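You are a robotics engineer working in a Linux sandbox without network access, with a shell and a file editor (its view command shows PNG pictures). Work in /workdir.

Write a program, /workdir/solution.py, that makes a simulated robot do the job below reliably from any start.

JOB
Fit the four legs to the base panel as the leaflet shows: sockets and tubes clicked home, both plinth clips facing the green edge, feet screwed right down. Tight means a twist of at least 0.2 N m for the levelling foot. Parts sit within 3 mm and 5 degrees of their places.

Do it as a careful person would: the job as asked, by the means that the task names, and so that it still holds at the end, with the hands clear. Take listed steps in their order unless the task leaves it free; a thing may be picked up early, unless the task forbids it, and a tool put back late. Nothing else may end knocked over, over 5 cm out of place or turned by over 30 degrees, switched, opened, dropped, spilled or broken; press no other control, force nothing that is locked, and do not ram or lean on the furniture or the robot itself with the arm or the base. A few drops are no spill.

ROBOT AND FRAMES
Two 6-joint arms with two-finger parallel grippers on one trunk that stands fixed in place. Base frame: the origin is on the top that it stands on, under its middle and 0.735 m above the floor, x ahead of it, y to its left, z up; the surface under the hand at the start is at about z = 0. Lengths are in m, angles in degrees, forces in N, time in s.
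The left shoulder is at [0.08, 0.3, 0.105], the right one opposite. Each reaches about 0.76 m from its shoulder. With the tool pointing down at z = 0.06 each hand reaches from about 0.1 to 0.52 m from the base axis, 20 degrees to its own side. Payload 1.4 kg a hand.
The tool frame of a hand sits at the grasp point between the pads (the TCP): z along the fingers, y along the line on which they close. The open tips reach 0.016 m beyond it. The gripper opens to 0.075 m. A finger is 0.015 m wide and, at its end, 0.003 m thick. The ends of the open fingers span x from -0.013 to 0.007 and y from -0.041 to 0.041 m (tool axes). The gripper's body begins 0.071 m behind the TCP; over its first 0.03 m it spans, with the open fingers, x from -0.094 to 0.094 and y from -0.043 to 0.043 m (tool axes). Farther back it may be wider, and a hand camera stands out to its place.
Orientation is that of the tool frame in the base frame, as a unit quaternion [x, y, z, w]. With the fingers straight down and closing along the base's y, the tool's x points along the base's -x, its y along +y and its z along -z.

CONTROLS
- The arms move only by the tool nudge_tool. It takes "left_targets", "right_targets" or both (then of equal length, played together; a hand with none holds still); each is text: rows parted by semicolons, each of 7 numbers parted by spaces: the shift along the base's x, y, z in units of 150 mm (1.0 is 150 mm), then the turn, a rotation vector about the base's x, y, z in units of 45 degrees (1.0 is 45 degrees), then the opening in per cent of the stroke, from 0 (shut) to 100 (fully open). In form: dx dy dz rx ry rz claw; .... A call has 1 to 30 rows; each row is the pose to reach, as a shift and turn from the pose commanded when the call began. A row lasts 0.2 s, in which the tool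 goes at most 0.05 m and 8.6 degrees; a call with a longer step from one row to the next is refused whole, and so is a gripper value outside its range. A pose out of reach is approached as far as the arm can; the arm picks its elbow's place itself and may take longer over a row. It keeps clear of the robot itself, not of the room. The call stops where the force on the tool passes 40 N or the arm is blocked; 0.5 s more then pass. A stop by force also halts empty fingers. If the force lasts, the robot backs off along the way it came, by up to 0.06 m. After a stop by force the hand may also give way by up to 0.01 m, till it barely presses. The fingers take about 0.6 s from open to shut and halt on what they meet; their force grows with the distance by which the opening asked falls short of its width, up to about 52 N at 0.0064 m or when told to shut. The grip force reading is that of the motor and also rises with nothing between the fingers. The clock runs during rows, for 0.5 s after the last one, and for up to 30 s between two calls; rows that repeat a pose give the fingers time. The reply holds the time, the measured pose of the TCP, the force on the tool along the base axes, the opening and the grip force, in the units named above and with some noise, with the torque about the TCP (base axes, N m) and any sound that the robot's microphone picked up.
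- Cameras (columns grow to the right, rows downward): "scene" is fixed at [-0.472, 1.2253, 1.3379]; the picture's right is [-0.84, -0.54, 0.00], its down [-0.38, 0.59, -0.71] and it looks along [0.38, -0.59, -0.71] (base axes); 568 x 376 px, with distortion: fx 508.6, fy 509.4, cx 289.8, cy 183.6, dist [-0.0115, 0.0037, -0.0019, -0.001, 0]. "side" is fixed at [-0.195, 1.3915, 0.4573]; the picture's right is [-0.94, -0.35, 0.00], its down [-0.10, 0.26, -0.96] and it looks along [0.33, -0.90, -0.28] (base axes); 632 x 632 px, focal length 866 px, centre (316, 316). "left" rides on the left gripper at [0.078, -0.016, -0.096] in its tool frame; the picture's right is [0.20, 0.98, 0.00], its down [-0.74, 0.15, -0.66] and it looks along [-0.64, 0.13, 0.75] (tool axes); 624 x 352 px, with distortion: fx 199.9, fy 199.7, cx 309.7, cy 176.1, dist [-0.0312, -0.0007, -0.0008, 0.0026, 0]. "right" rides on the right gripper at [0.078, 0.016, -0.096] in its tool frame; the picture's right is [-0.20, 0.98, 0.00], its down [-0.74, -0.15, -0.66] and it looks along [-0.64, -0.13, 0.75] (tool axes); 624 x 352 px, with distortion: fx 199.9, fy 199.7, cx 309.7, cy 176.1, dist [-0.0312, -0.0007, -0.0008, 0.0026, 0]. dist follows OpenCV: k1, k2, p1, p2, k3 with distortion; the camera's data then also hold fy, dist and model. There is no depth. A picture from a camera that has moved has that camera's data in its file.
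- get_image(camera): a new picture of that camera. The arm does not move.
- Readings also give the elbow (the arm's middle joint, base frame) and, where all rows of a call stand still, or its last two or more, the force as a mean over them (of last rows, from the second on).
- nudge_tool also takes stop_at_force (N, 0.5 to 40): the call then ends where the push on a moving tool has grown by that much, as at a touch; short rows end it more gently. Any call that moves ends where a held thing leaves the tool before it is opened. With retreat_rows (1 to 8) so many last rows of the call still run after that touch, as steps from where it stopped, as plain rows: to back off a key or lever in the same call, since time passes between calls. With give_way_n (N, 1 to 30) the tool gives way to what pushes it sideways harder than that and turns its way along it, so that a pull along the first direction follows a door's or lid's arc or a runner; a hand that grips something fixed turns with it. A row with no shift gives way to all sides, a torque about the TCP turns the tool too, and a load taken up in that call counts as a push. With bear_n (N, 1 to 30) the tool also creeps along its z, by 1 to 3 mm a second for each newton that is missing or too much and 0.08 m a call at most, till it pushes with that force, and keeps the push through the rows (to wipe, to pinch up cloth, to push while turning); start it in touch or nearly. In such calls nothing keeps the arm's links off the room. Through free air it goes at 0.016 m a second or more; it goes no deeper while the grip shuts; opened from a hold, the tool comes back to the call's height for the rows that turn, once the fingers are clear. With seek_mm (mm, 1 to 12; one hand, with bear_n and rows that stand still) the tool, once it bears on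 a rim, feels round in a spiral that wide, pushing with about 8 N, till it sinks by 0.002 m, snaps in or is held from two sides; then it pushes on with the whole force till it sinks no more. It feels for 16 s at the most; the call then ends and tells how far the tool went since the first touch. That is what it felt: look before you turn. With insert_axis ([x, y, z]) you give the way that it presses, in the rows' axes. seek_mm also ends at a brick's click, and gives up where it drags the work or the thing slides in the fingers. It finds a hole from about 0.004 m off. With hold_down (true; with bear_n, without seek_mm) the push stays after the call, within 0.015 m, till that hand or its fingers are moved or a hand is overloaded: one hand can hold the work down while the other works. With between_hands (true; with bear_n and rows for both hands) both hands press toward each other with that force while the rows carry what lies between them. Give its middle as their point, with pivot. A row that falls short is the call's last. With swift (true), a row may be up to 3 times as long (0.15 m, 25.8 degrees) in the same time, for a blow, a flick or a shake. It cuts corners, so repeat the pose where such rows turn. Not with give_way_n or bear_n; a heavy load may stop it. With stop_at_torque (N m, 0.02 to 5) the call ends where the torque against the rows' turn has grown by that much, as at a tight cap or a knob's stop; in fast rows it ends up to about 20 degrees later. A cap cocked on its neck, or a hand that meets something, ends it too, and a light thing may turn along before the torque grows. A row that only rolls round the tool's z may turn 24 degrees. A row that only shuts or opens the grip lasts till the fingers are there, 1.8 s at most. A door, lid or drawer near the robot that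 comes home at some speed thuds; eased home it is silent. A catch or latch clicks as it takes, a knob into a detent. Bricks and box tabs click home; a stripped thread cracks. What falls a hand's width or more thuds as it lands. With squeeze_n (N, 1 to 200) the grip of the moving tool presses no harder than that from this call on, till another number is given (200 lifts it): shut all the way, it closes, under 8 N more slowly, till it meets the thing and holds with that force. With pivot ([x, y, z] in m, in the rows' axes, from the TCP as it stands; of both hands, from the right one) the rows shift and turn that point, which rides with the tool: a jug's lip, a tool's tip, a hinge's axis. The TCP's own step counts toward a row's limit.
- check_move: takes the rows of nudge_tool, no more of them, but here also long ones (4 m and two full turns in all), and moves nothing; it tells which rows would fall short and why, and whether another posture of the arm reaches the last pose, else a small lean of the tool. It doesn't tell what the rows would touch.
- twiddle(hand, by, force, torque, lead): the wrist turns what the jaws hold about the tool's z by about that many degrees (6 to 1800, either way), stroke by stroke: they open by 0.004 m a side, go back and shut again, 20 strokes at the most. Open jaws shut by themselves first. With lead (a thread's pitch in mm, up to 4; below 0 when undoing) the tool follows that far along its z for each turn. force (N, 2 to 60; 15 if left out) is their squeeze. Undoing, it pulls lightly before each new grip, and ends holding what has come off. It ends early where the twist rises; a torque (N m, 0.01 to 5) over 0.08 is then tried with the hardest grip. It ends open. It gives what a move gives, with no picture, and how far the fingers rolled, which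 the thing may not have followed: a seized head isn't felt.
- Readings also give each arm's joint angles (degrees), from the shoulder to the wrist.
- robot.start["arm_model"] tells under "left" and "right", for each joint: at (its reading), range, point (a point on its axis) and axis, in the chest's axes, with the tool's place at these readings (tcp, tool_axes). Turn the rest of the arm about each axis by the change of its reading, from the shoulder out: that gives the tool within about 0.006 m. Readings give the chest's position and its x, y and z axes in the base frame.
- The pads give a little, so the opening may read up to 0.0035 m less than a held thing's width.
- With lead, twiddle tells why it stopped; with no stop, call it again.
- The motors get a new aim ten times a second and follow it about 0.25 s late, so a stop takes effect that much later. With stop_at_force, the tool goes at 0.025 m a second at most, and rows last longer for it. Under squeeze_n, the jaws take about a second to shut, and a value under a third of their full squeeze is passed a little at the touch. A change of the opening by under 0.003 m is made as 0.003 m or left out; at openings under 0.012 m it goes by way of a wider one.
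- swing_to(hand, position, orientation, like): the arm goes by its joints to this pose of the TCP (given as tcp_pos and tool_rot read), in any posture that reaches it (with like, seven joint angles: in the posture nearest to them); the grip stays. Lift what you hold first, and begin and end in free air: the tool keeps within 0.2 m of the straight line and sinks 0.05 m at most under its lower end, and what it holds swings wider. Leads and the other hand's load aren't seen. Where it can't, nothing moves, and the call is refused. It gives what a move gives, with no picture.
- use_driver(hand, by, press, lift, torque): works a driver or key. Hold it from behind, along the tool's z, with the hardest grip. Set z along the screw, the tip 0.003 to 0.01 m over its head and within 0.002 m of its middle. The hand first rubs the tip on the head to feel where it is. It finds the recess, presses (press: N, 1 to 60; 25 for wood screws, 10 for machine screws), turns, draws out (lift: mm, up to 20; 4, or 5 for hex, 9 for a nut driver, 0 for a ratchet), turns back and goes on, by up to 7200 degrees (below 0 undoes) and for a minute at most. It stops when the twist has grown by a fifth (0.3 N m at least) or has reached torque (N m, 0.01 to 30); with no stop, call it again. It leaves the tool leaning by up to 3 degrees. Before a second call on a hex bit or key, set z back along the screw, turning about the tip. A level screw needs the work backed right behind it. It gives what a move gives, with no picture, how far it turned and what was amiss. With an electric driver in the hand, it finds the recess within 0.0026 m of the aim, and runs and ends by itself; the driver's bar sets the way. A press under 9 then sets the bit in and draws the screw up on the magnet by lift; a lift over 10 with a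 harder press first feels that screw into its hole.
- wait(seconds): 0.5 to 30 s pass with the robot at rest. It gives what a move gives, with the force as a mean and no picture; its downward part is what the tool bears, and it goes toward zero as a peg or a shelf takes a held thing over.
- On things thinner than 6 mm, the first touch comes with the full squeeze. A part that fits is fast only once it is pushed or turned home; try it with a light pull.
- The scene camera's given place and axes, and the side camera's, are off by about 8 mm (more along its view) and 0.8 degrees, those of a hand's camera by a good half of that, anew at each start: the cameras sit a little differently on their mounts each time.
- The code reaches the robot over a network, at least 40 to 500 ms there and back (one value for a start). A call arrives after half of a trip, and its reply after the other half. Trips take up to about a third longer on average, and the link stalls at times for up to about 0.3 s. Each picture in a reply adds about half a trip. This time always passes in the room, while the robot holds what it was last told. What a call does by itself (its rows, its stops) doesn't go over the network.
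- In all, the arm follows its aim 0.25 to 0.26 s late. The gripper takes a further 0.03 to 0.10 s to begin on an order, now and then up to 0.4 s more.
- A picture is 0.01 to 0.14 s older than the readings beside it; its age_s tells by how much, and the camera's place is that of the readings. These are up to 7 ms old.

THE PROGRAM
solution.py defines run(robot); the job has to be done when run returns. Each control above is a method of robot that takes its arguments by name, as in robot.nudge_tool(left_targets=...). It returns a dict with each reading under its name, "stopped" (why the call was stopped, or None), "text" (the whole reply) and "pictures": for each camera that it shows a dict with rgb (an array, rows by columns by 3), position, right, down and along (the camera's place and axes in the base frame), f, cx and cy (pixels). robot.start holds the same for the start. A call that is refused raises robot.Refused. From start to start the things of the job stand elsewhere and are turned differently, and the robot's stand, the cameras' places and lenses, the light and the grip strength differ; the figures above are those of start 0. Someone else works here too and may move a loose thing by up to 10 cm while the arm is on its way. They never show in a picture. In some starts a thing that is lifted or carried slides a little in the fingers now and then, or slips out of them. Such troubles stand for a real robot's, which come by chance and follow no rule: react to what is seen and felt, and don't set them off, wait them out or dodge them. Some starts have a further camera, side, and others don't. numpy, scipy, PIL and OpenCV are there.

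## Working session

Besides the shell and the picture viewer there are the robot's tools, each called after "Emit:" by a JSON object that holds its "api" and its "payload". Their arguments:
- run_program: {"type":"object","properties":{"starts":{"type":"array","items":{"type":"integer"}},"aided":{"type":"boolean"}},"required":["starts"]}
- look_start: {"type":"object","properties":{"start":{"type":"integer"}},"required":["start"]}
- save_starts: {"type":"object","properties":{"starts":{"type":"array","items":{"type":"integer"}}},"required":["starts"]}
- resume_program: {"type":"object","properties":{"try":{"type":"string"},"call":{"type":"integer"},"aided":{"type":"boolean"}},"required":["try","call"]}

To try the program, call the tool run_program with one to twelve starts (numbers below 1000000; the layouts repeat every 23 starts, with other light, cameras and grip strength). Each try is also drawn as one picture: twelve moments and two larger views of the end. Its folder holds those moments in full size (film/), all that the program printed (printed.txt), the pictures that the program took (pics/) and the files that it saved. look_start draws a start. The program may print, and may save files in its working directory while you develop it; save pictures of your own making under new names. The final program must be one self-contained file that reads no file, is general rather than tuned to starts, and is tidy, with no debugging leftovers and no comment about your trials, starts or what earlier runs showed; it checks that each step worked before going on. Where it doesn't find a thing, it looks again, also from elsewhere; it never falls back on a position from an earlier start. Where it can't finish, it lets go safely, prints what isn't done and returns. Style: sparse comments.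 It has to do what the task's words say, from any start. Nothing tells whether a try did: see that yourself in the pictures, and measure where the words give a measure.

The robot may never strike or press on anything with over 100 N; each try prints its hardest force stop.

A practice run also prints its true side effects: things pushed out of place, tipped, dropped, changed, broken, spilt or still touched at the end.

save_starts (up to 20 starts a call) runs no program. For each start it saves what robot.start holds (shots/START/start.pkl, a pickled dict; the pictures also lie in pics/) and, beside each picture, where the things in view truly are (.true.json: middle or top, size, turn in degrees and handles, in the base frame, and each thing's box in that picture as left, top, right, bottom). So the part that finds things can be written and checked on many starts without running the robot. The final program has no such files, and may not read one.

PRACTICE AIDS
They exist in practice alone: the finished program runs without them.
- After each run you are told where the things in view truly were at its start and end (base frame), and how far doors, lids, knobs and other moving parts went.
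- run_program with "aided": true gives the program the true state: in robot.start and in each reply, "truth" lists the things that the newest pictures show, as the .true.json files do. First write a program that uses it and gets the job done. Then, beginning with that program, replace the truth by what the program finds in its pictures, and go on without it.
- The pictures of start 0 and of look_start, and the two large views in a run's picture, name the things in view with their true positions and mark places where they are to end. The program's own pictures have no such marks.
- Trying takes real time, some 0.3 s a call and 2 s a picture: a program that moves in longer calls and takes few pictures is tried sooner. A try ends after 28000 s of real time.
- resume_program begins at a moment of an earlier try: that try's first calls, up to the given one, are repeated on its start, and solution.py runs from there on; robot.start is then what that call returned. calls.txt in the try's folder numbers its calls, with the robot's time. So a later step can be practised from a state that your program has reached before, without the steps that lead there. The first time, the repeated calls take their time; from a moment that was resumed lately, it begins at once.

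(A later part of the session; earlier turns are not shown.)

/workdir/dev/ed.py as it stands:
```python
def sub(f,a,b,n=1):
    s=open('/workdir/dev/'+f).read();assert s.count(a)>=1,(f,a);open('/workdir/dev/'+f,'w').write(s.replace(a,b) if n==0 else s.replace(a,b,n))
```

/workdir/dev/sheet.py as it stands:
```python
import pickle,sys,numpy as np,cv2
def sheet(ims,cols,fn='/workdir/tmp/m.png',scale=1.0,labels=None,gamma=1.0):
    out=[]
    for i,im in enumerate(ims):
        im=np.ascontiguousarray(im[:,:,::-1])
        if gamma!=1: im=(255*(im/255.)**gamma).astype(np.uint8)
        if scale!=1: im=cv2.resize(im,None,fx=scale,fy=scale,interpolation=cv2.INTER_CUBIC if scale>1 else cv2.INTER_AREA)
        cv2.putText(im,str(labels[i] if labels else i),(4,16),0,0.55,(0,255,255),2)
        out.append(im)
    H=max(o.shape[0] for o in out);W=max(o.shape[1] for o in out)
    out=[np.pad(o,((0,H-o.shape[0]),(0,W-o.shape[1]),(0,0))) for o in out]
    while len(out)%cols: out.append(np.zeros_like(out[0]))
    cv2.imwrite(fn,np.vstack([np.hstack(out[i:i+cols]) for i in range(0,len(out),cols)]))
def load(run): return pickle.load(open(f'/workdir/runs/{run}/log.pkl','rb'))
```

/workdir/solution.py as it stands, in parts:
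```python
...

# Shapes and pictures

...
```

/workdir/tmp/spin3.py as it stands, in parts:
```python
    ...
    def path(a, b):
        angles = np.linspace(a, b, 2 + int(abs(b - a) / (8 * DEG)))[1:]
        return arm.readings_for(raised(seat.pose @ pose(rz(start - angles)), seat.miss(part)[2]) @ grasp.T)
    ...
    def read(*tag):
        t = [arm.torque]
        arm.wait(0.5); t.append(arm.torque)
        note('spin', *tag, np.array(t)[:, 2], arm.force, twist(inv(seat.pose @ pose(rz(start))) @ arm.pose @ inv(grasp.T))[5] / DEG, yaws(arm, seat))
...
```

```bash
cd /workdir; ls; ls tmp | head -80; ls runs/019_start7 | head -20; cat tmp/feet.py; cat dev/t13.py dev/off.py dev/rep.py dev/v.py
```

```text
dev
pics
runs
shots
solution.py
start0
tmp
feet.py
lay.py
m.png
m0.png
m1.png
m2.png
m3.png
mont.py
mont2.py
o1
o2
probe.py
self.pkl
spin.py
spin2.py
spin3.py
calls.txt
film
film.png
notes.txt
pics
printed.txt
replies.pkl
solution.py
v124.jpg
v125.jpg
v126.jpg
v127.jpg
v128.jpg
STROKES=24
_work=Job.work
def work(self):
    for s in self.seats:
        if s.kind=='clip': s.done=True
    self.seats=[s for s in self.seats if s.kind!='foot' or s.hole==2]
    _work(self)
Job.work=work
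from off import *
exec(open('debug.py').read().split('def note')[0]); exec('def freeze'+open('debug.py').read().split('def freeze')[1])
kind=sys.argv[1]
for s in range(23):
    job=scene(s,int(sys.argv[2]) if len(sys.argv)>2 else 0);out=''
    job.litter=cv2.distanceTransform((np.abs(job.on_panel(GRID)).max(0)>.155).astype(np.uint8),cv2.DIST_L2,5)*CELL
    order=list(COUNT)
    job.parts=[p for p in job.parts if order.index(p.kind)>=order.index(kind)]
    holes=[0,1] if kind=='clip' else [2,3,0,1]
    seats=[Seat(job.panel,kind,h) for h in holes]
    for k in order[:order.index(kind)]:
        for h in ([0,1] if k=='clip' else range(4)):
            p=job.add(k,Seat(job.panel,k,h).pose);p.attach(job.panel)
            if h in holes: seats[holes.index(h)].below.append(p)
    t0=time.time()
    while seats and any(p.kind==kind and p.parent is None for p in job.parts):
        try: p,a,g=job.choose(seats)
        except Halted as e: out+=' XXXX %s'%[p.T[:2,3] for p in job.parts if p.kind==kind and p.parent is None];break
        c=pick_costs(job,a,p,g).min();d=seat_costs(job,a,p,g.T,g.opening,seats[0]).min()
        out+=' | %s%d %.0f+%s'%(a.hand[0],g.tilt,c,'%.0f'%d if job.rests is None or d<job.rests[1].min() else 'R%.0f'%job.rests[1].min())
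        p.T=seats.pop(0).T;p.parent=job.panel
    print(s,out,'%.0fs'%(time.time()-t0))
b=freeze(job);print(len(b));thaw(b,R)
import sys,json,glob,time,pickle
for f in 'kin vis shapes world find arm room cell plan job'.split(): exec(compile(open('/workdir/dev/%s.py'%f).read(),'/workdir/dev/%s.py'%f,'exec'))
np.set_printoptions(linewidth=220,suppress=True,precision=2)
def note(*a): pass
KIND={'leg socket':'socket','leg tube':'tube','levelling foot':'foot','plinth clip':'clip'}
PANEL={**{s:(.365,.065) for s in (3,7,9,13,17,18,22)},14:(.365,-.035),2:(.315,.115)}
def things(s):
    T=[]
    for f in sorted(glob.glob(f'/workdir/shots/{s}/pics/*.true.json')):
        for t in json.load(open(f))['things']:
            if t['name'] in KIND and not any(u['name']==t['name'] and u['centre']==t['centre'] for u in T): T.append(t)
    return T
class R: start=pickle.load(open('/workdir/shots/0/start.pkl','rb'))
def scene(s,seed=0):
    job=Job(R);rng=np.random.default_rng(seed);job.floor=0
    job.panel=Thing('panel',shift([*PANEL.get(s,(.365,.165)),.018]));job.belief.join(job.panel,spread(.001,.001,.1,.1))
    for t in things(s):
        k=KIND[t['name']];c=np.array(t['centre']);yaw=t['yaw']*DEG
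        if k=='socket': yaw=rng.uniform(0,6.3)
        Rm=rz(yaw)@ry(t['tilt']*DEG)
        if k=='clip': c=c-0.007*Rm[:,0]
        job.add(k,pose(Rm,c))
    for a in job.arms: a.q=mirrored(a,PARKED)
    return job
def state(run,n):
    src=open('/workdir/dev/debug.py').read()
    exec(src.split('def note')[0]+'def freeze'+src.split('def freeze')[1].split('class Tap')[0]+'\nJOB=Job\nnp.set_printoptions(precision=3)',globals())
    a,b=run.split('_')
    return thaw(open('/workdir/runs/%03d_start%s/state%04d.pkl'%(int(a),b,n),'rb').read(),R)
from off import *
def replies(run):
    out=[]
    with open('/workdir/runs/%s/replies.pkl'%run,'rb') as f:
        while True:
            try: out.append(pickle.load(f))
            except EOFError: return out
def track(run):
    cmd={};out=[]
    for n,name,kw,r in replies(run):
        if name=='get_image': continue
        h=None
        if name=='swing_to': h=kw['hand'];cmd[h]=pose(Rot.from_quat(kw['orientation']).as_matrix(),kw['position'])
        if name=='nudge_tool':
            h='left' if 'left_targets' in kw else 'right';rows=kw[h+'_targets'].split(';');v=np.array(rows[-1].split(),float)
            cmd[h]=pose(Rot.from_rotvec(v[3:6]*45*DEG).as_matrix()@cmd[h][:3,:3],cmd[h][:3,3]+v[:3]*.15)
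        if h:
            T=pose(Rot.from_quat(r[h+'_tool_rot']).as_matrix(),r[h+'_tcp_pos'])
            out.append((n,name,h,cmd[h],T,r,kw))
            if r['stopped']: cmd[h]=T
    return out
import sys,cv2,numpy as np
from sheet import sheet
# v.py run:n[,n..] ... [c=cols] [s=scale] [crop]
cols,scale,crop,g=2,0.75,False,0.75
ims,labs=[],[]
for a in sys.argv[1:]:
    if a.startswith('c='): cols=int(a[2:])
    elif a.startswith('s='): scale=float(a[2:])
    elif a=='crop': crop=True
    else:
        r,ns=a.split(':');a,b=r.split('_');r='%03d_start%s'%(int(a),b)
        for n in ns.split(','):
            im=cv2.imread('/workdir/runs/%s/v%03d.jpg'%(r,int(n)))[:,:,::-1];ims.append(im);labs.append('%s:%s'%(b,n))
if crop: ims=[im[40:460,240:700] for im in ims]
sheet(ims,cols,scale=scale,labels=labs,gamma=g)
```

View /workdir/start0/pics/000_scene.png

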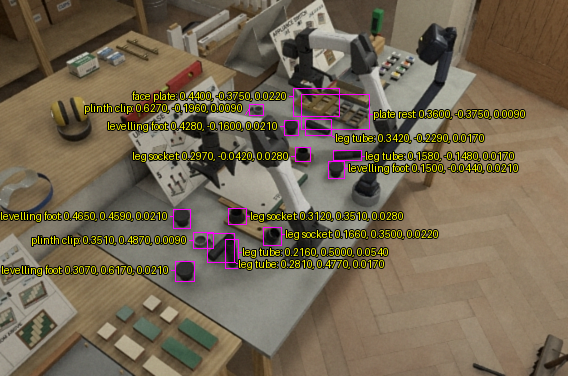

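```bash
cd /workdir; grep -v align runs/013_start7/notes.txt | awk '{n=substr($2,2)+0} n>=449' | cut -c1-220 | head -90
```

```text
680 #449 fits v096 p178/1.00/1.1 s49/1.00/0.4 t43/0.91/0.5 s46/1.00/0.7 t21/0.90/1.5 f58/1.00/0.5 s26/1.00/0.2 t64/0.98/1.3
680 #449 left [-0.9 0.2 0.5 1.3 -0.4] 150.1
680 #449 truth [0.278 0.148 0.077] ([0.275, 0.149, 0.077], -135.0, 0)
680 #449 checkpoint 
680 #449 choose [[24.0 0.4] [24.0 1.0]]
680 #449 reach left clip [0.451 0.443 0.009] tilt 30
682 #450 travel left [15.1 12.5 104.0 36.0 -17.1 -24.3] 2
686 #453 fits v097 c90/0.29/2.7!
686 #453 TROUBLE the clip has moved
689 #455 travel left [35.7 12.4 86.8 71.7 22.2 -68.9] 1
695 #459 fits v098 p25/1.00/0.5!
695 #459 travel left [52.9 29.1 69.6 46.5 40.9 -78.3] 1
700 #463 fits v099
700 #463 travel left [42.3 20.4 78.7 79.0 39.2 -95.6] 1
705 #467 fits v100 p166/1.00/1.0
705 #467 found clip 0.9008 [0.45 0.443 0.009] [0.0 0.0 1.0]
705 #467 fits v101 c90/0.99/0.7
705 #467 fits v102 c90/0.87/1.2
705 #467 fits v103 c69/0.88/2.2
705 #467 choose [[24.0 2.8] [24.0 3.4]]
705 #467 reach left clip [0.449 0.442 0.009] tilt 30
705 #467 travel left [27.5 35.8 69.0 82.1 26.8 110.7] 1
716 #471 fits v104 p80/0.99/3.4 s13/1.00/0.9! t35/0.71/1.2 s36/0.81/1.0 c90/0.70/1.1
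721 #475 fits v105 p59/0.95/1.5 t38/0.71/1.2 s33/0.70/0.9 c90/0.52/2.3!
724 #477 gripped 0.0413 [0.1 0.0 -0.4 -0.6 -1.2 0.1]
727 #480 fits v106 p66/0.98/2.5 f31/0.81/1.0 t40/0.68/1.1 s35/0.74/0.8 c71/0.56/1.2!
729 #482 fits v107 p66/0.98/2.1 f31/0.87/1.2 t40/0.68/1.0 s35/0.71/0.7 c72/0.56/0.4!
729 #482 in hand 0.0413 [-0.1 0.0 0.4 0.1 1.3 0.1] False
729 #482 deliver 0 0.253
729 #482 travel left [-63.9 16.1 74.0 72.5 -28.5 -56.0] 2
736 #486 fits v108 p115/1.00/2.0 t43/1.00/1.6 s24/1.00/1.3 t56/0.89/1.2 s47/1.00/0.6 t19/1.00/1.3 f55/1.00/0.8 t34/0.97/1.3 c41/0.71/1.0
736 #486 in hand 0.0413 [-1.1 0.2 0.5 0.5 -0.4 0.2] True
739 #489 fits v109 p141/1.00/1.3 t31/1.00/1.0 s36/1.00/0.4 t58/0.88/0.8 s50/1.00/0.8 t23/0.78/0.3 f56/1.00/0.9 t25/0.92/0.7 c32/0.62/0.6
739 #489 in hand 0.0413 [-0.84 0.193 0.283 0.524 -0.445 0.026] True
742 #492 fits v110 p137/1.00/1.0 t33/1.00/0.9 s34/1.00/0.4 t58/0.83/0.6 s49/0.98/0.7 t26/0.77/0.1 f57/1.00/0.8 t28/0.93/0.6 c31/0.68/0.3
742 #492 in hand 0.0413 [-0.732 0.204 0.152 0.509 -0.423 -0.088] True
742 #492 hover [0.4 0.6 85.0 0.4 -0.2]
745 #494 sunk [-0.2 0.9 76.6 -0.2 0.9] [-0.39 0.26 0.11]
747 #495 tried [0.7 -1.3 59.9 -0.4 1.4] [0.7 -2.8 0.7]
749 #498 fits v111 p140/1.00/0.8 t16/1.00/0.9 s76/1.00/0.7 t66/0.80/1.0 s57/0.95/1.0 t33/0.82/0.8 f48/1.00/0.4 t14/1.00/0.3! c15/0.60/0.7!
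751 #500 fits v112 p139/1.00/0.7 t16/1.00/0.7 s76/1.00/0.8 t66/0.80/0.9 s58/0.95/0.9 t33/0.85/0.7 f48/1.00/0.2 t14/1.00/0.3! c24/0.21/2.3!
751 #500 in hand 0.0413 [-0.736 0.203 0.142 0.51 -0.424 -0.086] False
755 #504 fits v113 p140/1.00/0.6 t15/1.00/0.7! s78/1.00/1.2 t67/0.78/0.9 s58/0.95/0.6 t33/0.91/0.8 f48/0.98/0.6 t12/1.00/0.3! c23/0.17/2.6!
757 #506 fits v114 p140/1.00/0.5 t15/1.00/0.8! s78/1.00/0.9 t67/0.78/0.6 s58/0.95/0.6 t32/0.84/0.6 f48/1.00/0.3 t12/1.00/0.3! c24/0.08/1.9!
757 #506 in hand 0.0413 [-0.741 0.203 0.153 0.509 -0.423 -0.087] False
760 #509 fits v115 p140/1.00/0.9 t17/1.00/0.5 s77/1.00/1.0 t66/0.82/0.7 s58/0.95/0.7 t23/0.83/1.0 f48/1.00/0.4 c23/0.04/1.8!
761 #511 fits v116 p140/1.00/0.8 t17/1.00/0.5 s77/1.00/0.9 t66/0.82/0.6 s58/0.95/0.6 t23/0.96/1.0 f48/1.00/0.5 c27/0.04/1.6!
761 #511 in hand 0.0413 [-0.746 0.202 0.164 0.509 -0.421 -0.084] False
761 #511 hover [0.2 0.3 51.6 0.4 -0.5]
765 #513 sunk [-0.3 -0.3 43.1 -0.1 0.7] [-0.19 0.92 0.56]
766 #514 tried [-0.8 -1.0 28.2 0.1 0.9] [1.2 -2.5 0.8]
768 #515 clip [-1.1 -0.6 21.9 0.2 0.3] 0.531 [1.3 -3.4 0.4]
769 #517 fits v117 p142/1.00/2.5 s66/1.00/0.9 t71/0.75/1.7 s62/0.90/0.9 t26/0.81/0.9 f48/1.00/0.5 c38/0.08/2.2!
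770 #519 fits v118 p141/1.00/2.3 s66/1.00/0.8 t71/0.72/1.5 s62/0.90/0.9 t26/0.77/0.9 f48/1.00/0.2
770 #519 in hand 0.0413 [-0.736 0.203 0.148 0.51 -0.42 -0.085] False
772 #520 clip [-0.9 -0.8 9.6 0.4 0.0] 0.4827 [0.5 -0.9 1.0]
774 #522 fits v119 p136/1.00/1.8 t21/0.76/2.4 s57/1.00/1.4 t72/0.68/3.1 s66/0.91/1.9 t15/0.87/0.5! f50/0.96/1.9
776 #524 fits v120 p135/1.00/1.7 t22/0.77/1.8 s57/1.00/1.5 t72/0.69/2.3 s66/0.89/1.5 t15/0.87/0.5! f50/0.96/1.4
776 #524 in hand 0.0413 [-0.701 0.205 0.127 0.517 -0.422 -0.083] False
777 #525 clip [-1.3 -0.9 4.8 0.4 -0.0] 0.4175 [0.9 -1.4 1.2]
779 #527 fits v121 p131/0.99/2.5 s54/1.00/1.1 t74/0.66/1.6 s65/0.91/0.4 t18/0.83/0.5 f51/1.00/0.5
780 #529 fits v122 p131/0.99/2.4 s54/1.00/1.1 t74/0.73/1.5 s64/0.91/0.3 t22/0.86/0.6 f51/1.00/0.5
780 #529 in hand 0.0413 [-0.691 0.207 0.107 0.52 -0.424 -0.086] False
787 #534 fits v123 p149/1.00/1.1 t47/0.87/1.2 s41/1.00/0.7 t65/0.82/1.3 s56/0.95/0.2 t42/0.90/0.9 s19/1.00/0.2 f45/1.00/0.6
787 #534 left [-0.2 -0.5 4.9 0.4 -0.1] 0.2576
787 #534 truth [0.279 -0.022 0.064] ([0.267, -0.021, 0.059], -90.0, 0)
787 #534 checkpoint 
787 #534 choose [[24.0]]
787 #534 TROUBLE no clip can be reached
791 #536 choose [[24.0]]
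791 #536 TROUBLE no clip can be reached
795 #538 choose [[24.0]]
795 #538 TROUBLE no clip can be reached
800 #540 choose [[24.0]]
800 #540 TROUBLE no clip can be reached
804 #542 choose [[24.0]]
804 #542 TROUBLE no clip can be reached
808 #544 choose [[24.0]]
808 #544 TROUBLE no clip can be reached
812 #546 choose [[24.0]]
812 #546 TROUBLE no clip can be reached
816 #548 end 
```

```bash
cd /workdir/dev; python3 v.py 13_7:97,104,105,106,108,110,112,117,120,123 c=2 s=.8
```

```text
(no output)
```

View /workdir/tmp/m.png

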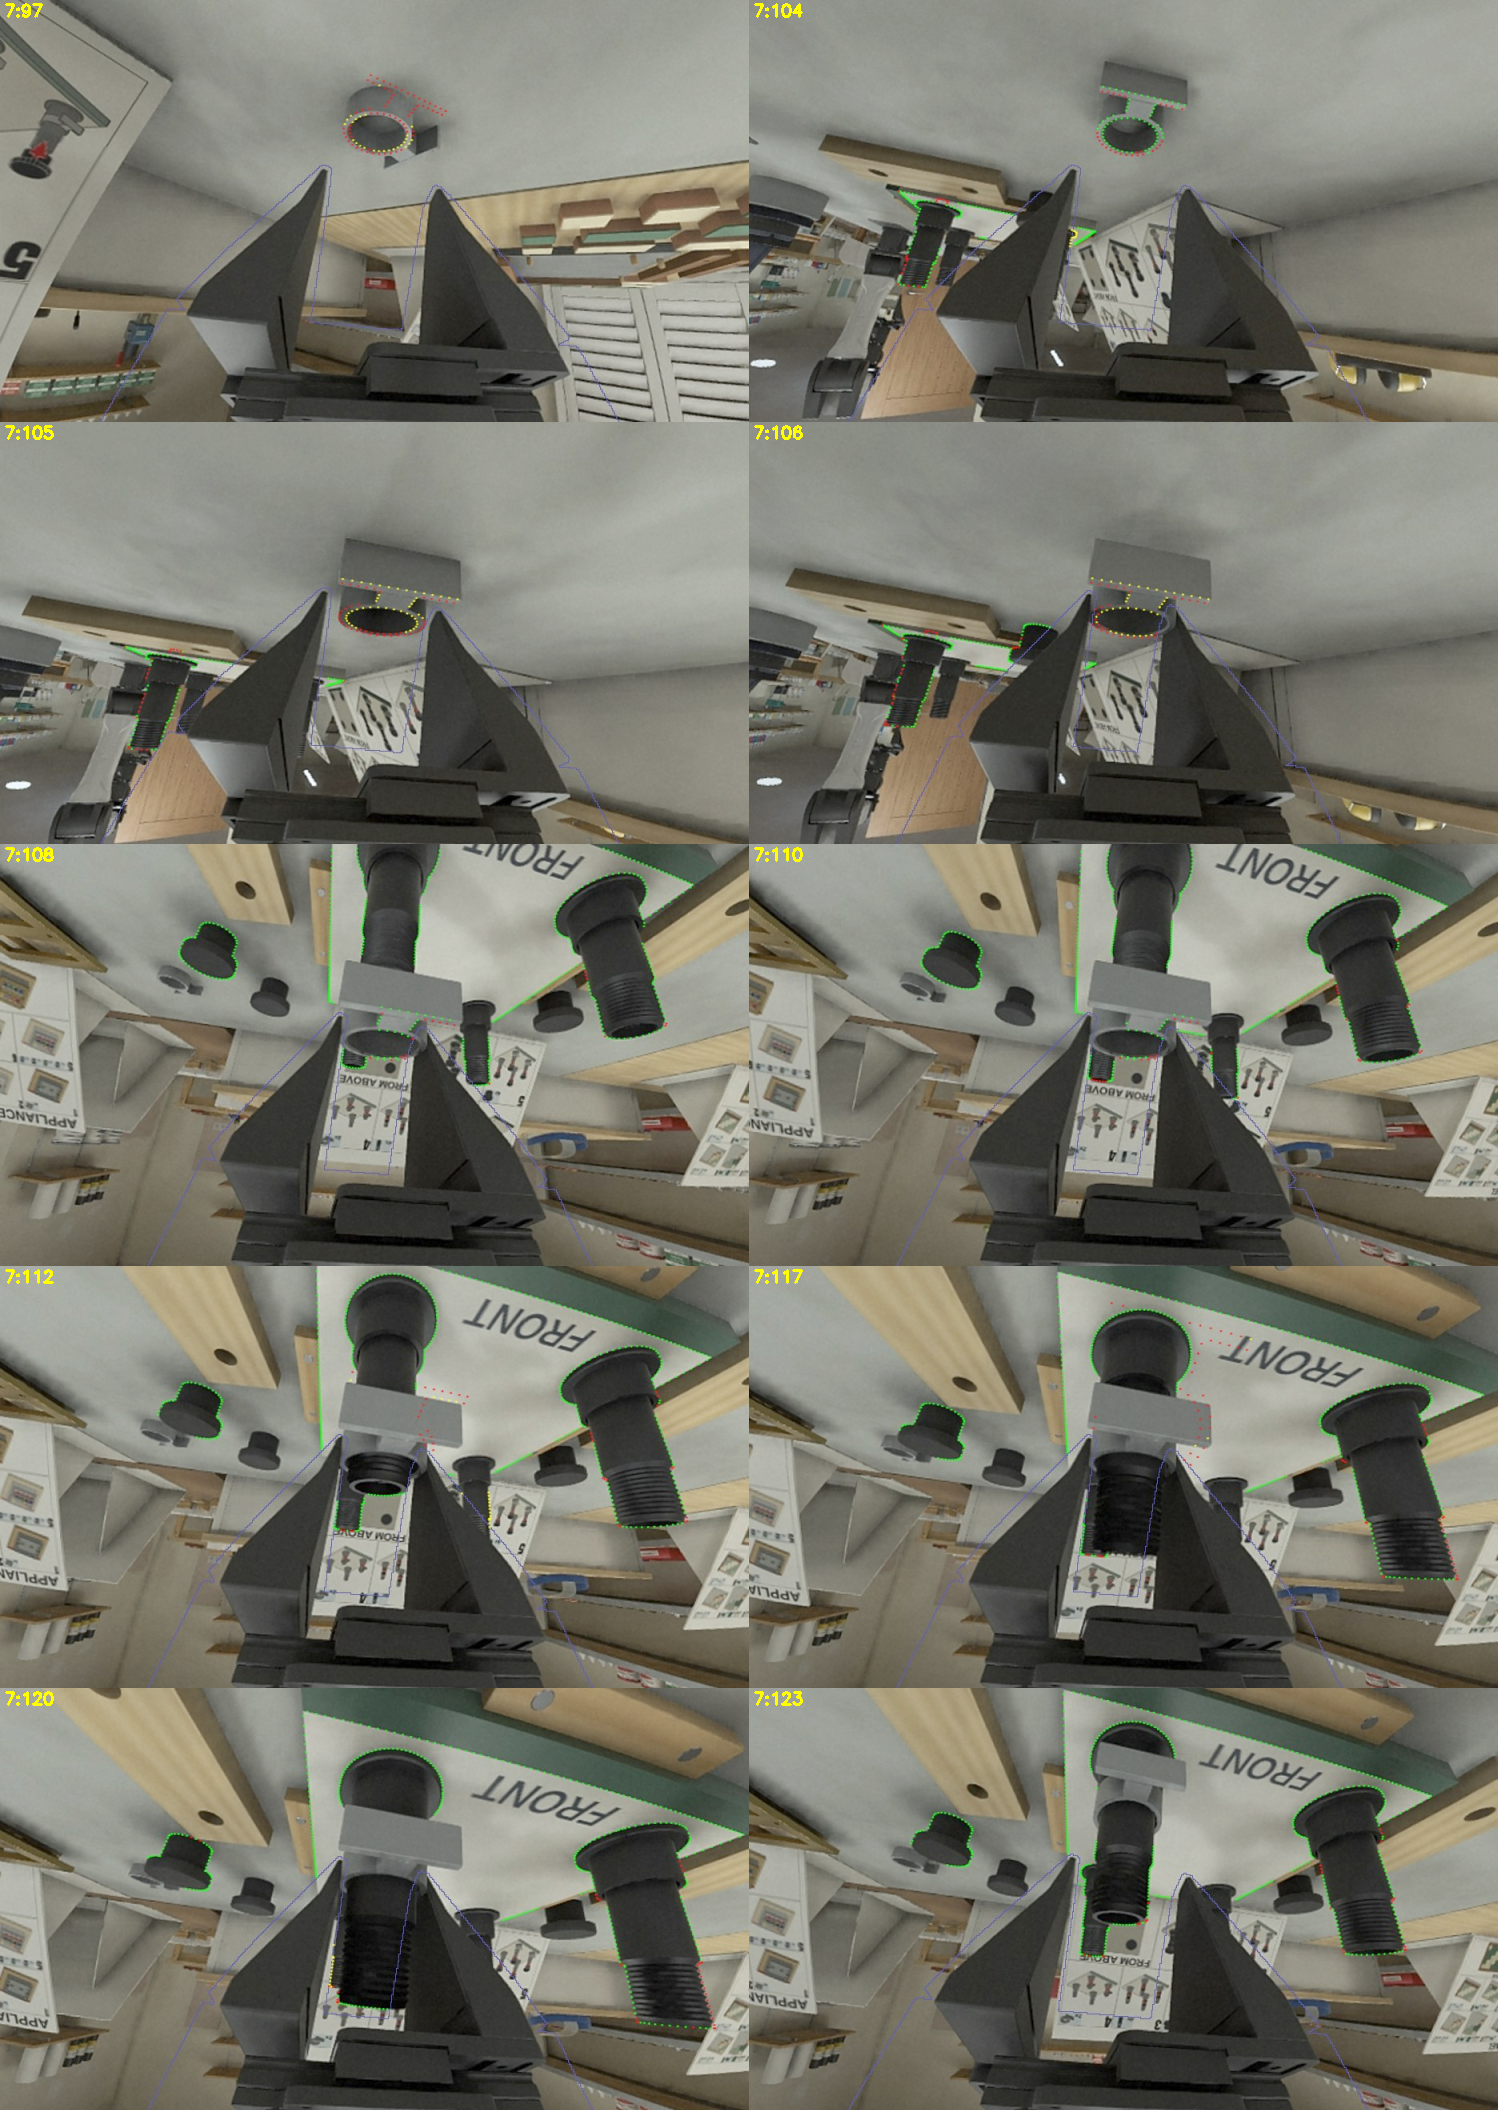

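```bash
cd /workdir; ls runs/013_start7/pics | sed -n '1,6p;200,206p'; ls runs/013_start7/pics | wc -l; ls runs/013_start7; head -5 runs/013_start7/calls.txt | cut -c1-200; cat dev/t12.py dev/t5.py dev/t4.py dev/lib.py dev/sheet.py
```

```text
000_left.json
000_left.png
000_right.json
000_right.png
000_scene.json
000_scene.png
555_left.png
558_left.json
558_left.png
560_left.json
560_left.png
567_left.json
567_left.png
218
calls.txt
film
film.png
notes.txt
pics
printed.txt
replies.pkl
solution.py
state0062.pkl
state0107.pkl
state0163.pkl
state0216.pkl
state0253.pkl
state0316.pkl
state0366.pkl
state0411.pkl
state0449.pkl
state0534.pkl
v001.jpg
v002.jpg
v003.jpg
v004.jpg
v005.jpg
v006.jpg
v007.jpg
v008.jpg
v009.jpg
v010.jpg
v011.jpg
v012.jpg
v013.jpg
v014.jpg
v015.jpg
v016.jpg
v017.jpg
v018.jpg
v019.jpg
v020.jpg
v021.jpg
v022.jpg
v023.jpg
v024.jpg
v025.jpg
v026.jpg
v027.jpg
v028.jpg
v029.jpg
v030.jpg
v031.jpg
v032.jpg
v033.jpg
v034.jpg
v035.jpg
v036.jpg
v037.jpg
v038.jpg
v039.jpg
v040.jpg
v041.jpg
v042.jpg
v043.jpg
v044.jpg
v045.jpg
v046.jpg
v047.jpg
v048.jpg
v049.jpg
v050.jpg
v051.jpg
v052.jpg
v053.jpg
v054.jpg
v055.jpg
v056.jpg
v057.jpg
v058.jpg
v059.jpg
v060.jpg
v061.jpg
v062.jpg
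v063.jpg
v064.jpg
v065.jpg
v066.jpg
v067.jpg
v068.jpg
v069.jpg
v070.jpg
v071.jpg
v072.jpg
v073.jpg
v074.jpg
v075.jpg
v076.jpg
v077.jpg
v078.jpg
v079.jpg
v080.jpg
v081.jpg
v082.jpg
v083.jpg
v084.jpg
v085.jpg
v086.jpg
v087.jpg
v088.jpg
v089.jpg
v090.jpg
v091.jpg
v092.jpg
v093.jpg
v094.jpg
v095.jpg
v096.jpg
v097.jpg
v098.jpg
v099.jpg
v100.jpg
v101.jpg
v102.jpg
v103.jpg
v104.jpg
v105.jpg
v106.jpg
v107.jpg
v108.jpg
v109.jpg
v110.jpg
v111.jpg
v112.jpg
v113.jpg
v114.jpg
v115.jpg
v116.jpg
v117.jpg
v118.jpg
v119.jpg
v120.jpg
v121.jpg
v122.jpg
v123.jpg
1 1.0 s swing_to
2 2.0 s swing_to
3 3.5 s nudge_tool
4 8.0 s nudge_tool
5 9.2 s wait
from t2 import *
ims=[]
for n in (0,2,3,7):
    L,B,links,shots,panel=pickle.load(open('/tmp/cal%d.pkl'%n,'rb'))
    views=[]
    for s in shots: s.link.moved(s.q,s.lean);views.append((s,s.link.camera))
    D=litter(views);b=np.clip(mosaic(views)[0]*150,0,255).astype(np.uint8);im=np.dstack([b,b,b]);im[D==0,0]=255
    ims.append(im[::-1,::-1])
sheet(ims,2)
from t4 import *
def refine(n):
    L,B,links,shots,panel=pickle.load(open('/tmp/cal%d.pkl'%n,'rb'));rng=np.random.default_rng(0)
    views=[]
    for s in shots: s.link.moved(s.q,s.lean);views.append((s,s.link.camera))
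    found=detect(views,allowed_area(panel),[],rng)
    things=[panel]
    for sc,k,T in found:
        t=Thing(k,T);B.join(t,spread(.003,.0003,1.5 if 0.5<T[2,2]<.95 else .3,5));things.append(t)
    for s in shots:
        s.link.moved(s.q,s.lean);s.fits=[]
        for t in things:
            if np.linalg.norm(t.pose[:3,3]-s.link.camera[:3,3])>.55: continue
            f=Fit(s,s.link,t,[o for o in things if o is not t and o is not panel],rng);f.thing=t;s.fits.append(f)
            if f.count>15 and f.quality>.6 and f.surprise<5: B.learn(f.A,f.H,f.g)
        s.C=s.link.camera
    return L,B,links,shots,things
if __name__=='__main__':
  for n in map(int,sys.argv[1:]):
    R=refine(n);pickle.dump(R,open('/tmp/ref%d.pkl'%n,'wb'));L,B,links,shots,things=R
    print(n,compare(L,None,[(1,t.kind,t.T) for t in things[1:]],'start%d'%n).replace('1.00',''),{k:np.mean([f.quality for s in shots for f in s.fits if f.count>15 and f.thing.kind==k]).round(2) for k in SHAPES},'mount sd',[(np.sqrt(np.diag(B.P)[l.slot][30:33])*1000).round(1) for l in links.values()])
from t2 import *
def compare(L,panel,found,run):
    T=truth_things(L);s='';used=set()
    n=int(run.split('start')[1])%23
    off=np.median([c[:2]-U[:2,3] for k,c,_,_ in T for _,kk,U in found if kk==k and k!='clip' and np.linalg.norm(c-U[:3,3])<.02],0)
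    for k,c,yaw,tilt in T:
        i=min(range(len(found)),key=lambda i:np.linalg.norm(found[i][2][:2,3]+off-c[:2]))
        sc,kk,U=found[i];p=U[:3,3]+(U[:3,0]*.007 if kk=='clip' else 0);d=np.linalg.norm(p[:2]+off-c[:2]);t=np.degrees(np.arccos(U[2,2]))
        ok=kk==k and d<.006 and abs(t-tilt)<10 and abs(U[2,3]-c[2])<.003
        s+=' %s%.2f'%(k[0],sc)+('' if ok else '!(%s %.0f t%.0f z%.0f at %s)'%(kk,d*1000,t,U[2,3]*1000,c[:2]));used.add(i)
    return s+' | '+' '.join('%s%.2f(%.2f,%.2f)'%(k[0],sc,*U[:2,3]) for i,(sc,k,U) in enumerate(found) if i not in used and sc>.46 or i not in used and k=='clip')
def allowed_area(panel):
    u,v=np.moveaxis((GRID-panel.T[:2,3])@panel.T[:2,:2],2,0)
    ok=(u<.36)&(np.abs(v)<.62)&~((u>.14)&(np.abs(v-.03)<.2))&~((np.abs(u)<.15)&(np.abs(v)<.14))&(GRID[...,0]>0.0)
    return ok.astype(np.float32)
if __name__=='__main__':
  for n in map(int,sys.argv[1:]):
    L,B,links,shots,panel=pickle.load(open('/tmp/cal%d.pkl'%n,'rb'))
    views=[]
    for s in shots: s.link.moved(s.q,s.lean);views.append((s,s.link.camera))
    t0=time.time();found=detect(views,allowed_area(panel),[],np.random.default_rng(0))
    print(n,'%.0fs'%(time.time()-t0),compare(L,panel,found,'start%d'%n),flush=True)
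    pickle.dump(found,open('/tmp/found%d.pkl'%n,'wb'))
import cv2, pickle, time, os, sys
for f in ('kin.py','vis.py','shapes.py','world.py','find.py'): exec(compile(open('/workdir/dev/'+f).read(),'/workdir/dev/'+f,'exec'))
from sheet import *
np.set_printoptions(linewidth=200,suppress=True,precision=3)
MASKS={'left':[(255,128),(130,235),(130,352),(440,352),(495,282),(372,146),(340,200),(335,262),(245,262),(268,160)],
'right':[(369,128),(494,235),(494,352),(184,352),(129,282),(252,146),(284,200),(289,262),(379,262),(356,160)]}
def mkshot(l):
    s=Shot(l['pic'])
    if l['cam'] in MASKS:
        cv2.fillPoly(s.hidden,[np.array(MASKS[l['cam']])],1)
    return s
def dots(im,uv,col,scale,r=10):
    for u in uv: cv2.circle(im,tuple(np.round(((u+0.5)*scale-0.5)*16).astype(int)),r,col,-1,cv2.LINE_AA,4)
def show(shot,F,scale=1.5):
    im=cv2.resize(shot.rgb,None,fx=scale,fy=scale,interpolation=cv2.INTER_CUBIC)
    for f in F:
        if f.count: dots(im,f.edges.uv[f.good],(0,255,0),scale);dots(im,f.edges.uv[~f.good],(255,0,0),scale)
    return im
KIND={'leg socket':'socket','leg tube':'tube','levelling foot':'foot','plinth clip':'clip'}
def truth_all(L):
    out=[]
    for l in L:
        for t in l.get('truth') or l['r'].get('truth') or []:
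            if t['name'] in KIND and not any(np.linalg.norm(np.subtract(t['centre'],o['centre']))<.01 for o in out): out.append(t)
    return out
PY={3:.065,7:.065,9:.065,13:.065,17:.065,18:.065,22:.065,14:-.035}
def panel_y(run): return PY.get(int(run.split('start')[1])%23,.165)
def reading(l):
    h=l['hand'];r=l['r'];q=read_joints(h,r[h+'_joint angles'])
    return q,np.tanh((ik(h,l['cmd'])-q)/(0.1*DEG))
import pickle,sys,numpy as np,cv2
def sheet(ims,cols,fn='/workdir/tmp/m.png',scale=1.0,labels=None,gamma=1.0):
    out=[]
    for i,im in enumerate(ims):
        im=np.ascontiguousarray(im[:,:,::-1])
        if gamma!=1: im=(255*(im/255.)**gamma).astype(np.uint8)
        if scale!=1: im=cv2.resize(im,None,fx=scale,fy=scale,interpolation=cv2.INTER_CUBIC if scale>1 else cv2.INTER_AREA)
        cv2.putText(im,str(labels[i] if labels else i),(4,16),0,0.55,(0,255,255),2)
        out.append(im)
    H=max(o.shape[0] for o in out);W=max(o.shape[1] for o in out)
    out=[np.pad(o,((0,H-o.shape[0]),(0,W-o.shape[1]),(0,0))) for o in out]
    while len(out)%cols: out.append(np.zeros_like(out[0]))
    cv2.imwrite(fn,np.vstack([np.hstack(out[i:i+cols]) for i in range(0,len(out),cols)]))
def load(run): return pickle.load(open(f'/workdir/runs/{run}/log.pkl','rb'))
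```

```bash
cd /workdir/dev; cat > replay.py <<'E'
# replay.py run  -> /tmp/views_RUN.pkl : every matched picture with camera and poses
import sys,pickle,glob,os,json,cv2,numpy as np
def replies(run):
    out=[]
    with open('/workdir/runs/%s/replies.pkl'%run,'rb') as f:
        while True:
            try: out.append(pickle.load(f))
            except EOFError: return out
def name(r): a,b=r.split('_');return '%03d_start%s'%(int(a),b)
class End(BaseException): pass
class Replay:
    Refused=RuntimeError
    def __init__(s,run):
        s.run,s.L,s.i=run,replies(run),0
        n=int(run.split('start')[1]);s.start=pickle.load(open('/workdir/shots/%d/start.pkl'%n,'rb'))
    def __getattr__(s,what):
        def call(**kw):
            if s.i>=len(s.L): raise End
            n,nm,k,r=s.L[s.i];s.i+=1
            if nm!=what: print('diverged',n,nm,what);raise End
            if nm=='get_image':
                c=kw['camera'];r['pictures'][c]['rgb']=cv2.imread('/workdir/runs/%s/pics/%03d_%s.png'%(s.run,n,c))[:,:,::-1].copy()
            return r
        return call
def replay(run,hook):
    g={'__name__':'sol'};exec(compile(open('/workdir/runs/%s/solution.py'%run).read(),'sol','exec'),g)
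    g['note']=hook;os.chdir('/tmp')
    try: g['run'](Replay(run))
    except End: pass
    return g
if __name__=='__main__':
    run=name(sys.argv[1]);out=[]
    def hook(tag,*a):
        if tag=='fits':
            shot,fits=a;arm=shot.arm
            out.append(dict(v=len(out)+1,pic=dict(rgb=shot.rgb,f=shot.f[0],fy=shot.f[1],cx=shot.c[0],cy=shot.c[1],dist=shot.dist),hidden=shot.hidden,C=arm.camera,hand=arm.hand,
                things=[(m.kind,m.pose,m.parent is arm) for m in arm.belief.members if hasattr(m,'kind')]))
        if tag in('crash',): print(a)
    replay(run,hook);pickle.dump(out,open('/tmp/views_%s.pkl'%sys.argv[1],'wb'));print(len(out))
E
export OMP_NUM_THREADS=1 OPENBLAS_NUM_THREADS=1; time python3 replay.py 13_7; ls /tmp/*.pkl | head -40 | tr '\n' ' '; grep -c clip ../runs/013_start{3,5,12}/notes.txt
```

```text
('Traceback (most recent call last):\n  File "sol", line 1752, in run\n  File "sol", line 1645, in run\n  File "sol", line 1632, in work\n  File "sol", line 1214, in survey\n  File "sol", line 935, in look\n  File "sol", line 1727, in call\n  File "/workdir/dev/replay.py", line 22, in call\n    c=kw[\'camera\'];r[\'pictures\'][c][\'rgb\']=cv2.imread(\'/workdir/runs/%s/pics/%03d_%s.png\'%(s.run,n,c))[:,:,::-1].copy()\n                                           ~~~~~~~~~~~~~~~~~~~~~~~~~~~~~~~~~~~~~~~~~~~~~~~~~~~~~~~~~~~^^^^^^^^^^\nTypeError: \'NoneType\' object is not subscriptable\n',)
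y
  File "sol", line 935, in look
  File "sol", line 1727, in call
  File "/workdir/dev/replay.py", line 22, in call
    c=kw['camera'];r['pictures'][c]['rgb']=cv2.imread('/workdir/runs/%s/pics/%03d_%s.png'%(s.run,n,c))[:,:,::-1].copy()
                                           ~~~~~~~~~~~~~~~~~~~~~~~~~~~~~~~~~~~~~~~~~~~~~~~~~~~~~~~~~~~^^^^^^^^^^
TypeError: 'NoneType' object is not subscriptable

0
/tmp/cal0.pkl /tmp/cal1.pkl /tmp/cal10.pkl /tmp/cal11.pkl /tmp/cal2.pkl /tmp/cal3.pkl /tmp/cal4.pkl /tmp/cal5.pkl /tmp/cal6.pkl /tmp/cal7.pkl /tmp/cal8.pkl /tmp/cal9.pkl /tmp/found0.pkl /tmp/found1.pkl /tmp/found10.pkl /tmp/found11.pkl /tmp/found2.pkl /tmp/found3.pkl /tmp/found4.pkl /tmp/found5.pkl /tmp/found6.pkl /tmp/found7.pkl /tmp/found8.pkl /tmp/found9.pkl /tmp/hand.pkl /tmp/ref0.pkl /tmp/ref1.pkl /tmp/ref10.pkl /tmp/ref11.pkl /tmp/ref2.pkl /tmp/ref3.pkl /tmp/ref4.pkl /tmp/ref5.pkl /tmp/ref6.pkl /tmp/ref7.pkl /tmp/ref8.pkl /tmp/ref9.pkl /tmp/replies.pkl /tmp/views_13_7.pkl ../runs/013_start3/notes.txt:2
../runs/013_start5/notes.txt:1
../runs/013_start12/notes.txt:1[ WARN:0@0.336] global loadsave.cpp:275 findDecoder imread_('/workdir/runs/013_start7/pics/007_left.png'): can't open/read file: check file path/integrity

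real	0m0.519s
user	0m0.416s
sys	0m0.048s
```

```bash
cd /workdir/dev; ls ../runs/013_start7/pics/*.png | xargs -n1 basename | tr '\n' ' '; grep -c get_image ../runs/013_start7/calls.txt; cat t2.py
```

```text
000_left.png 000_right.png 000_scene.png 000_side.png 008_left.png 012_left.png 015_left.png 020_left.png 025_left.png 030_left.png 035_left.png 040_left.png 048_right.png 052_right.png 055_right.png 060_right.png 065_right.png 070_right.png 075_right.png 084_right.png 089_right.png 094_right.png 099_right.png 103_right.png 114_right.png 130_right.png 136_left.png 141_left.png 146_left.png 151_left.png 155_left.png 169_left.png 172_left.png 179_left.png 192_left.png 197_right.png 201_right.png 208_right.png 211_right.png 214_right.png 222_right.png 229_right.png 233_right.png 250_right.png 254_left.png 259_left.png 265_left.png 268_left.png 271_left.png 276_left.png 290_left.png 295_right.png 300_right.png 306_right.png 310_right.png 313_right.png 318_right.png 332_right.png 338_right.png 343_right.png 357_right.png 363_left.png 368_left.png 373_left.png 376_left.png 380_left.png 385_left.png 390_left.png 393_left.png 410_left.png 415_right.png 420_right.png 427_right.png 431_right.png 434_right.png 438_right.png 442_right.png 457_right.png 462_left.png 466_left.png 471_left.png 474_left.png 478_left.png 483_left.png 496_left.png 500_left.png 507_left.png 511_left.png 515_left.png 519_left.png 523_left.png 528_left.png 531_left.png 535_left.png 538_left.png 541_left.png 547_left.png 549_left.png 553_left.png 555_left.png 558_left.png 560_left.png 567_left.png 569_left.png 572_left.png 574_left.png 577_left.png 579_left.png 584_left.png 105
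from lib import *
import sys
def truth_things(L):
    out=[]
    for t in truth_all(L):
        k=KIND[t['name']];out.append((k,np.array(t['centre']),t['yaw'],t['tilt']))
    return out
def calibrate(run,verbose=False):
    L=load(run);B=Belief();links={h:Linkage(h,B) for h in SIGN};rng=np.random.default_rng(0)
    shots=[]
    for l in L:
        if l['kind']=='pic':
            s=mkshot(l);s.link=links[l['hand']];s.q,s.lean=reading(l);shots.append(s)
    for s in shots:
        s.link.moved(s.q,s.lean);s.score,T=panel_guess(s,s.link.camera);s.guess=None if T is None else inv(s.link.camera)@T
    order=sorted(shots,key=lambda s:-s.score)
    order[0].link.moved(order[0].q,order[0].lean)
    panel=Thing('panel',order[0].link.camera@order[0].guess);B.join(panel,spread(0.05,0.0002,0.02,8))
    done=set();out=''
    for s in order:
        s.link.moved(s.q,s.lean)
        if s.link.hand not in done:
            A=adjoint(inv(panel.pose))@(panel.jacobian()-s.link.jacobian(True))
            H=np.diag(spread(.012,.015,6,4)**-2.);B.learn(A,H,H@twist(inv(panel.pose)@s.link.camera@s.guess))
        f=s.fit=Fit(s,s.link,panel,[],rng)
        if f.count>40 and f.quality>0.6 and f.surprise<6:
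            B.learn(f.A,f.H,f.g);done.add(s.link.hand)
        if f.count: out+=' %s%.2f/%.0f'%(s.link.hand[0],f.quality,f.surprise)
    if verbose: print(run[-2:],out,panel.T[:3,3],twist(panel.T)[5].round(3))
    return L,B,links,shots,panel
if __name__=='__main__':
  for n in range(12):
    R=calibrate('008_start%d'%n,True)
    pickle.dump(R,open('/tmp/cal%d.pkl'%n,'wb'))
```

```bash
cd /workdir/dev; python3 - <<'E'
from ed import sub
sub('replay.py',"s.run,s.L,s.i=run,replies(run),0","s.run,s.L,s.i=run,replies(run),0;s.pics=sorted((f for f in glob.glob('/workdir/runs/%s/pics/*.png'%run) if '/000_' not in f),key=lambda f:int(os.path.basename(f).split('_')[0]))")
sub('replay.py',"cv2.imread('/workdir/runs/%s/pics/%03d_%s.png'%(s.run,n,c))","cv2.imread(s.pics.pop(0))")
E
export OMP_NUM_THREADS=1 OPENBLAS_NUM_THREADS=1; time python3 replay.py 13_7
```

```text
Not done: gave up: None
123
real	0m40.969s
user	0m39.960s
sys	0m0.521s
```

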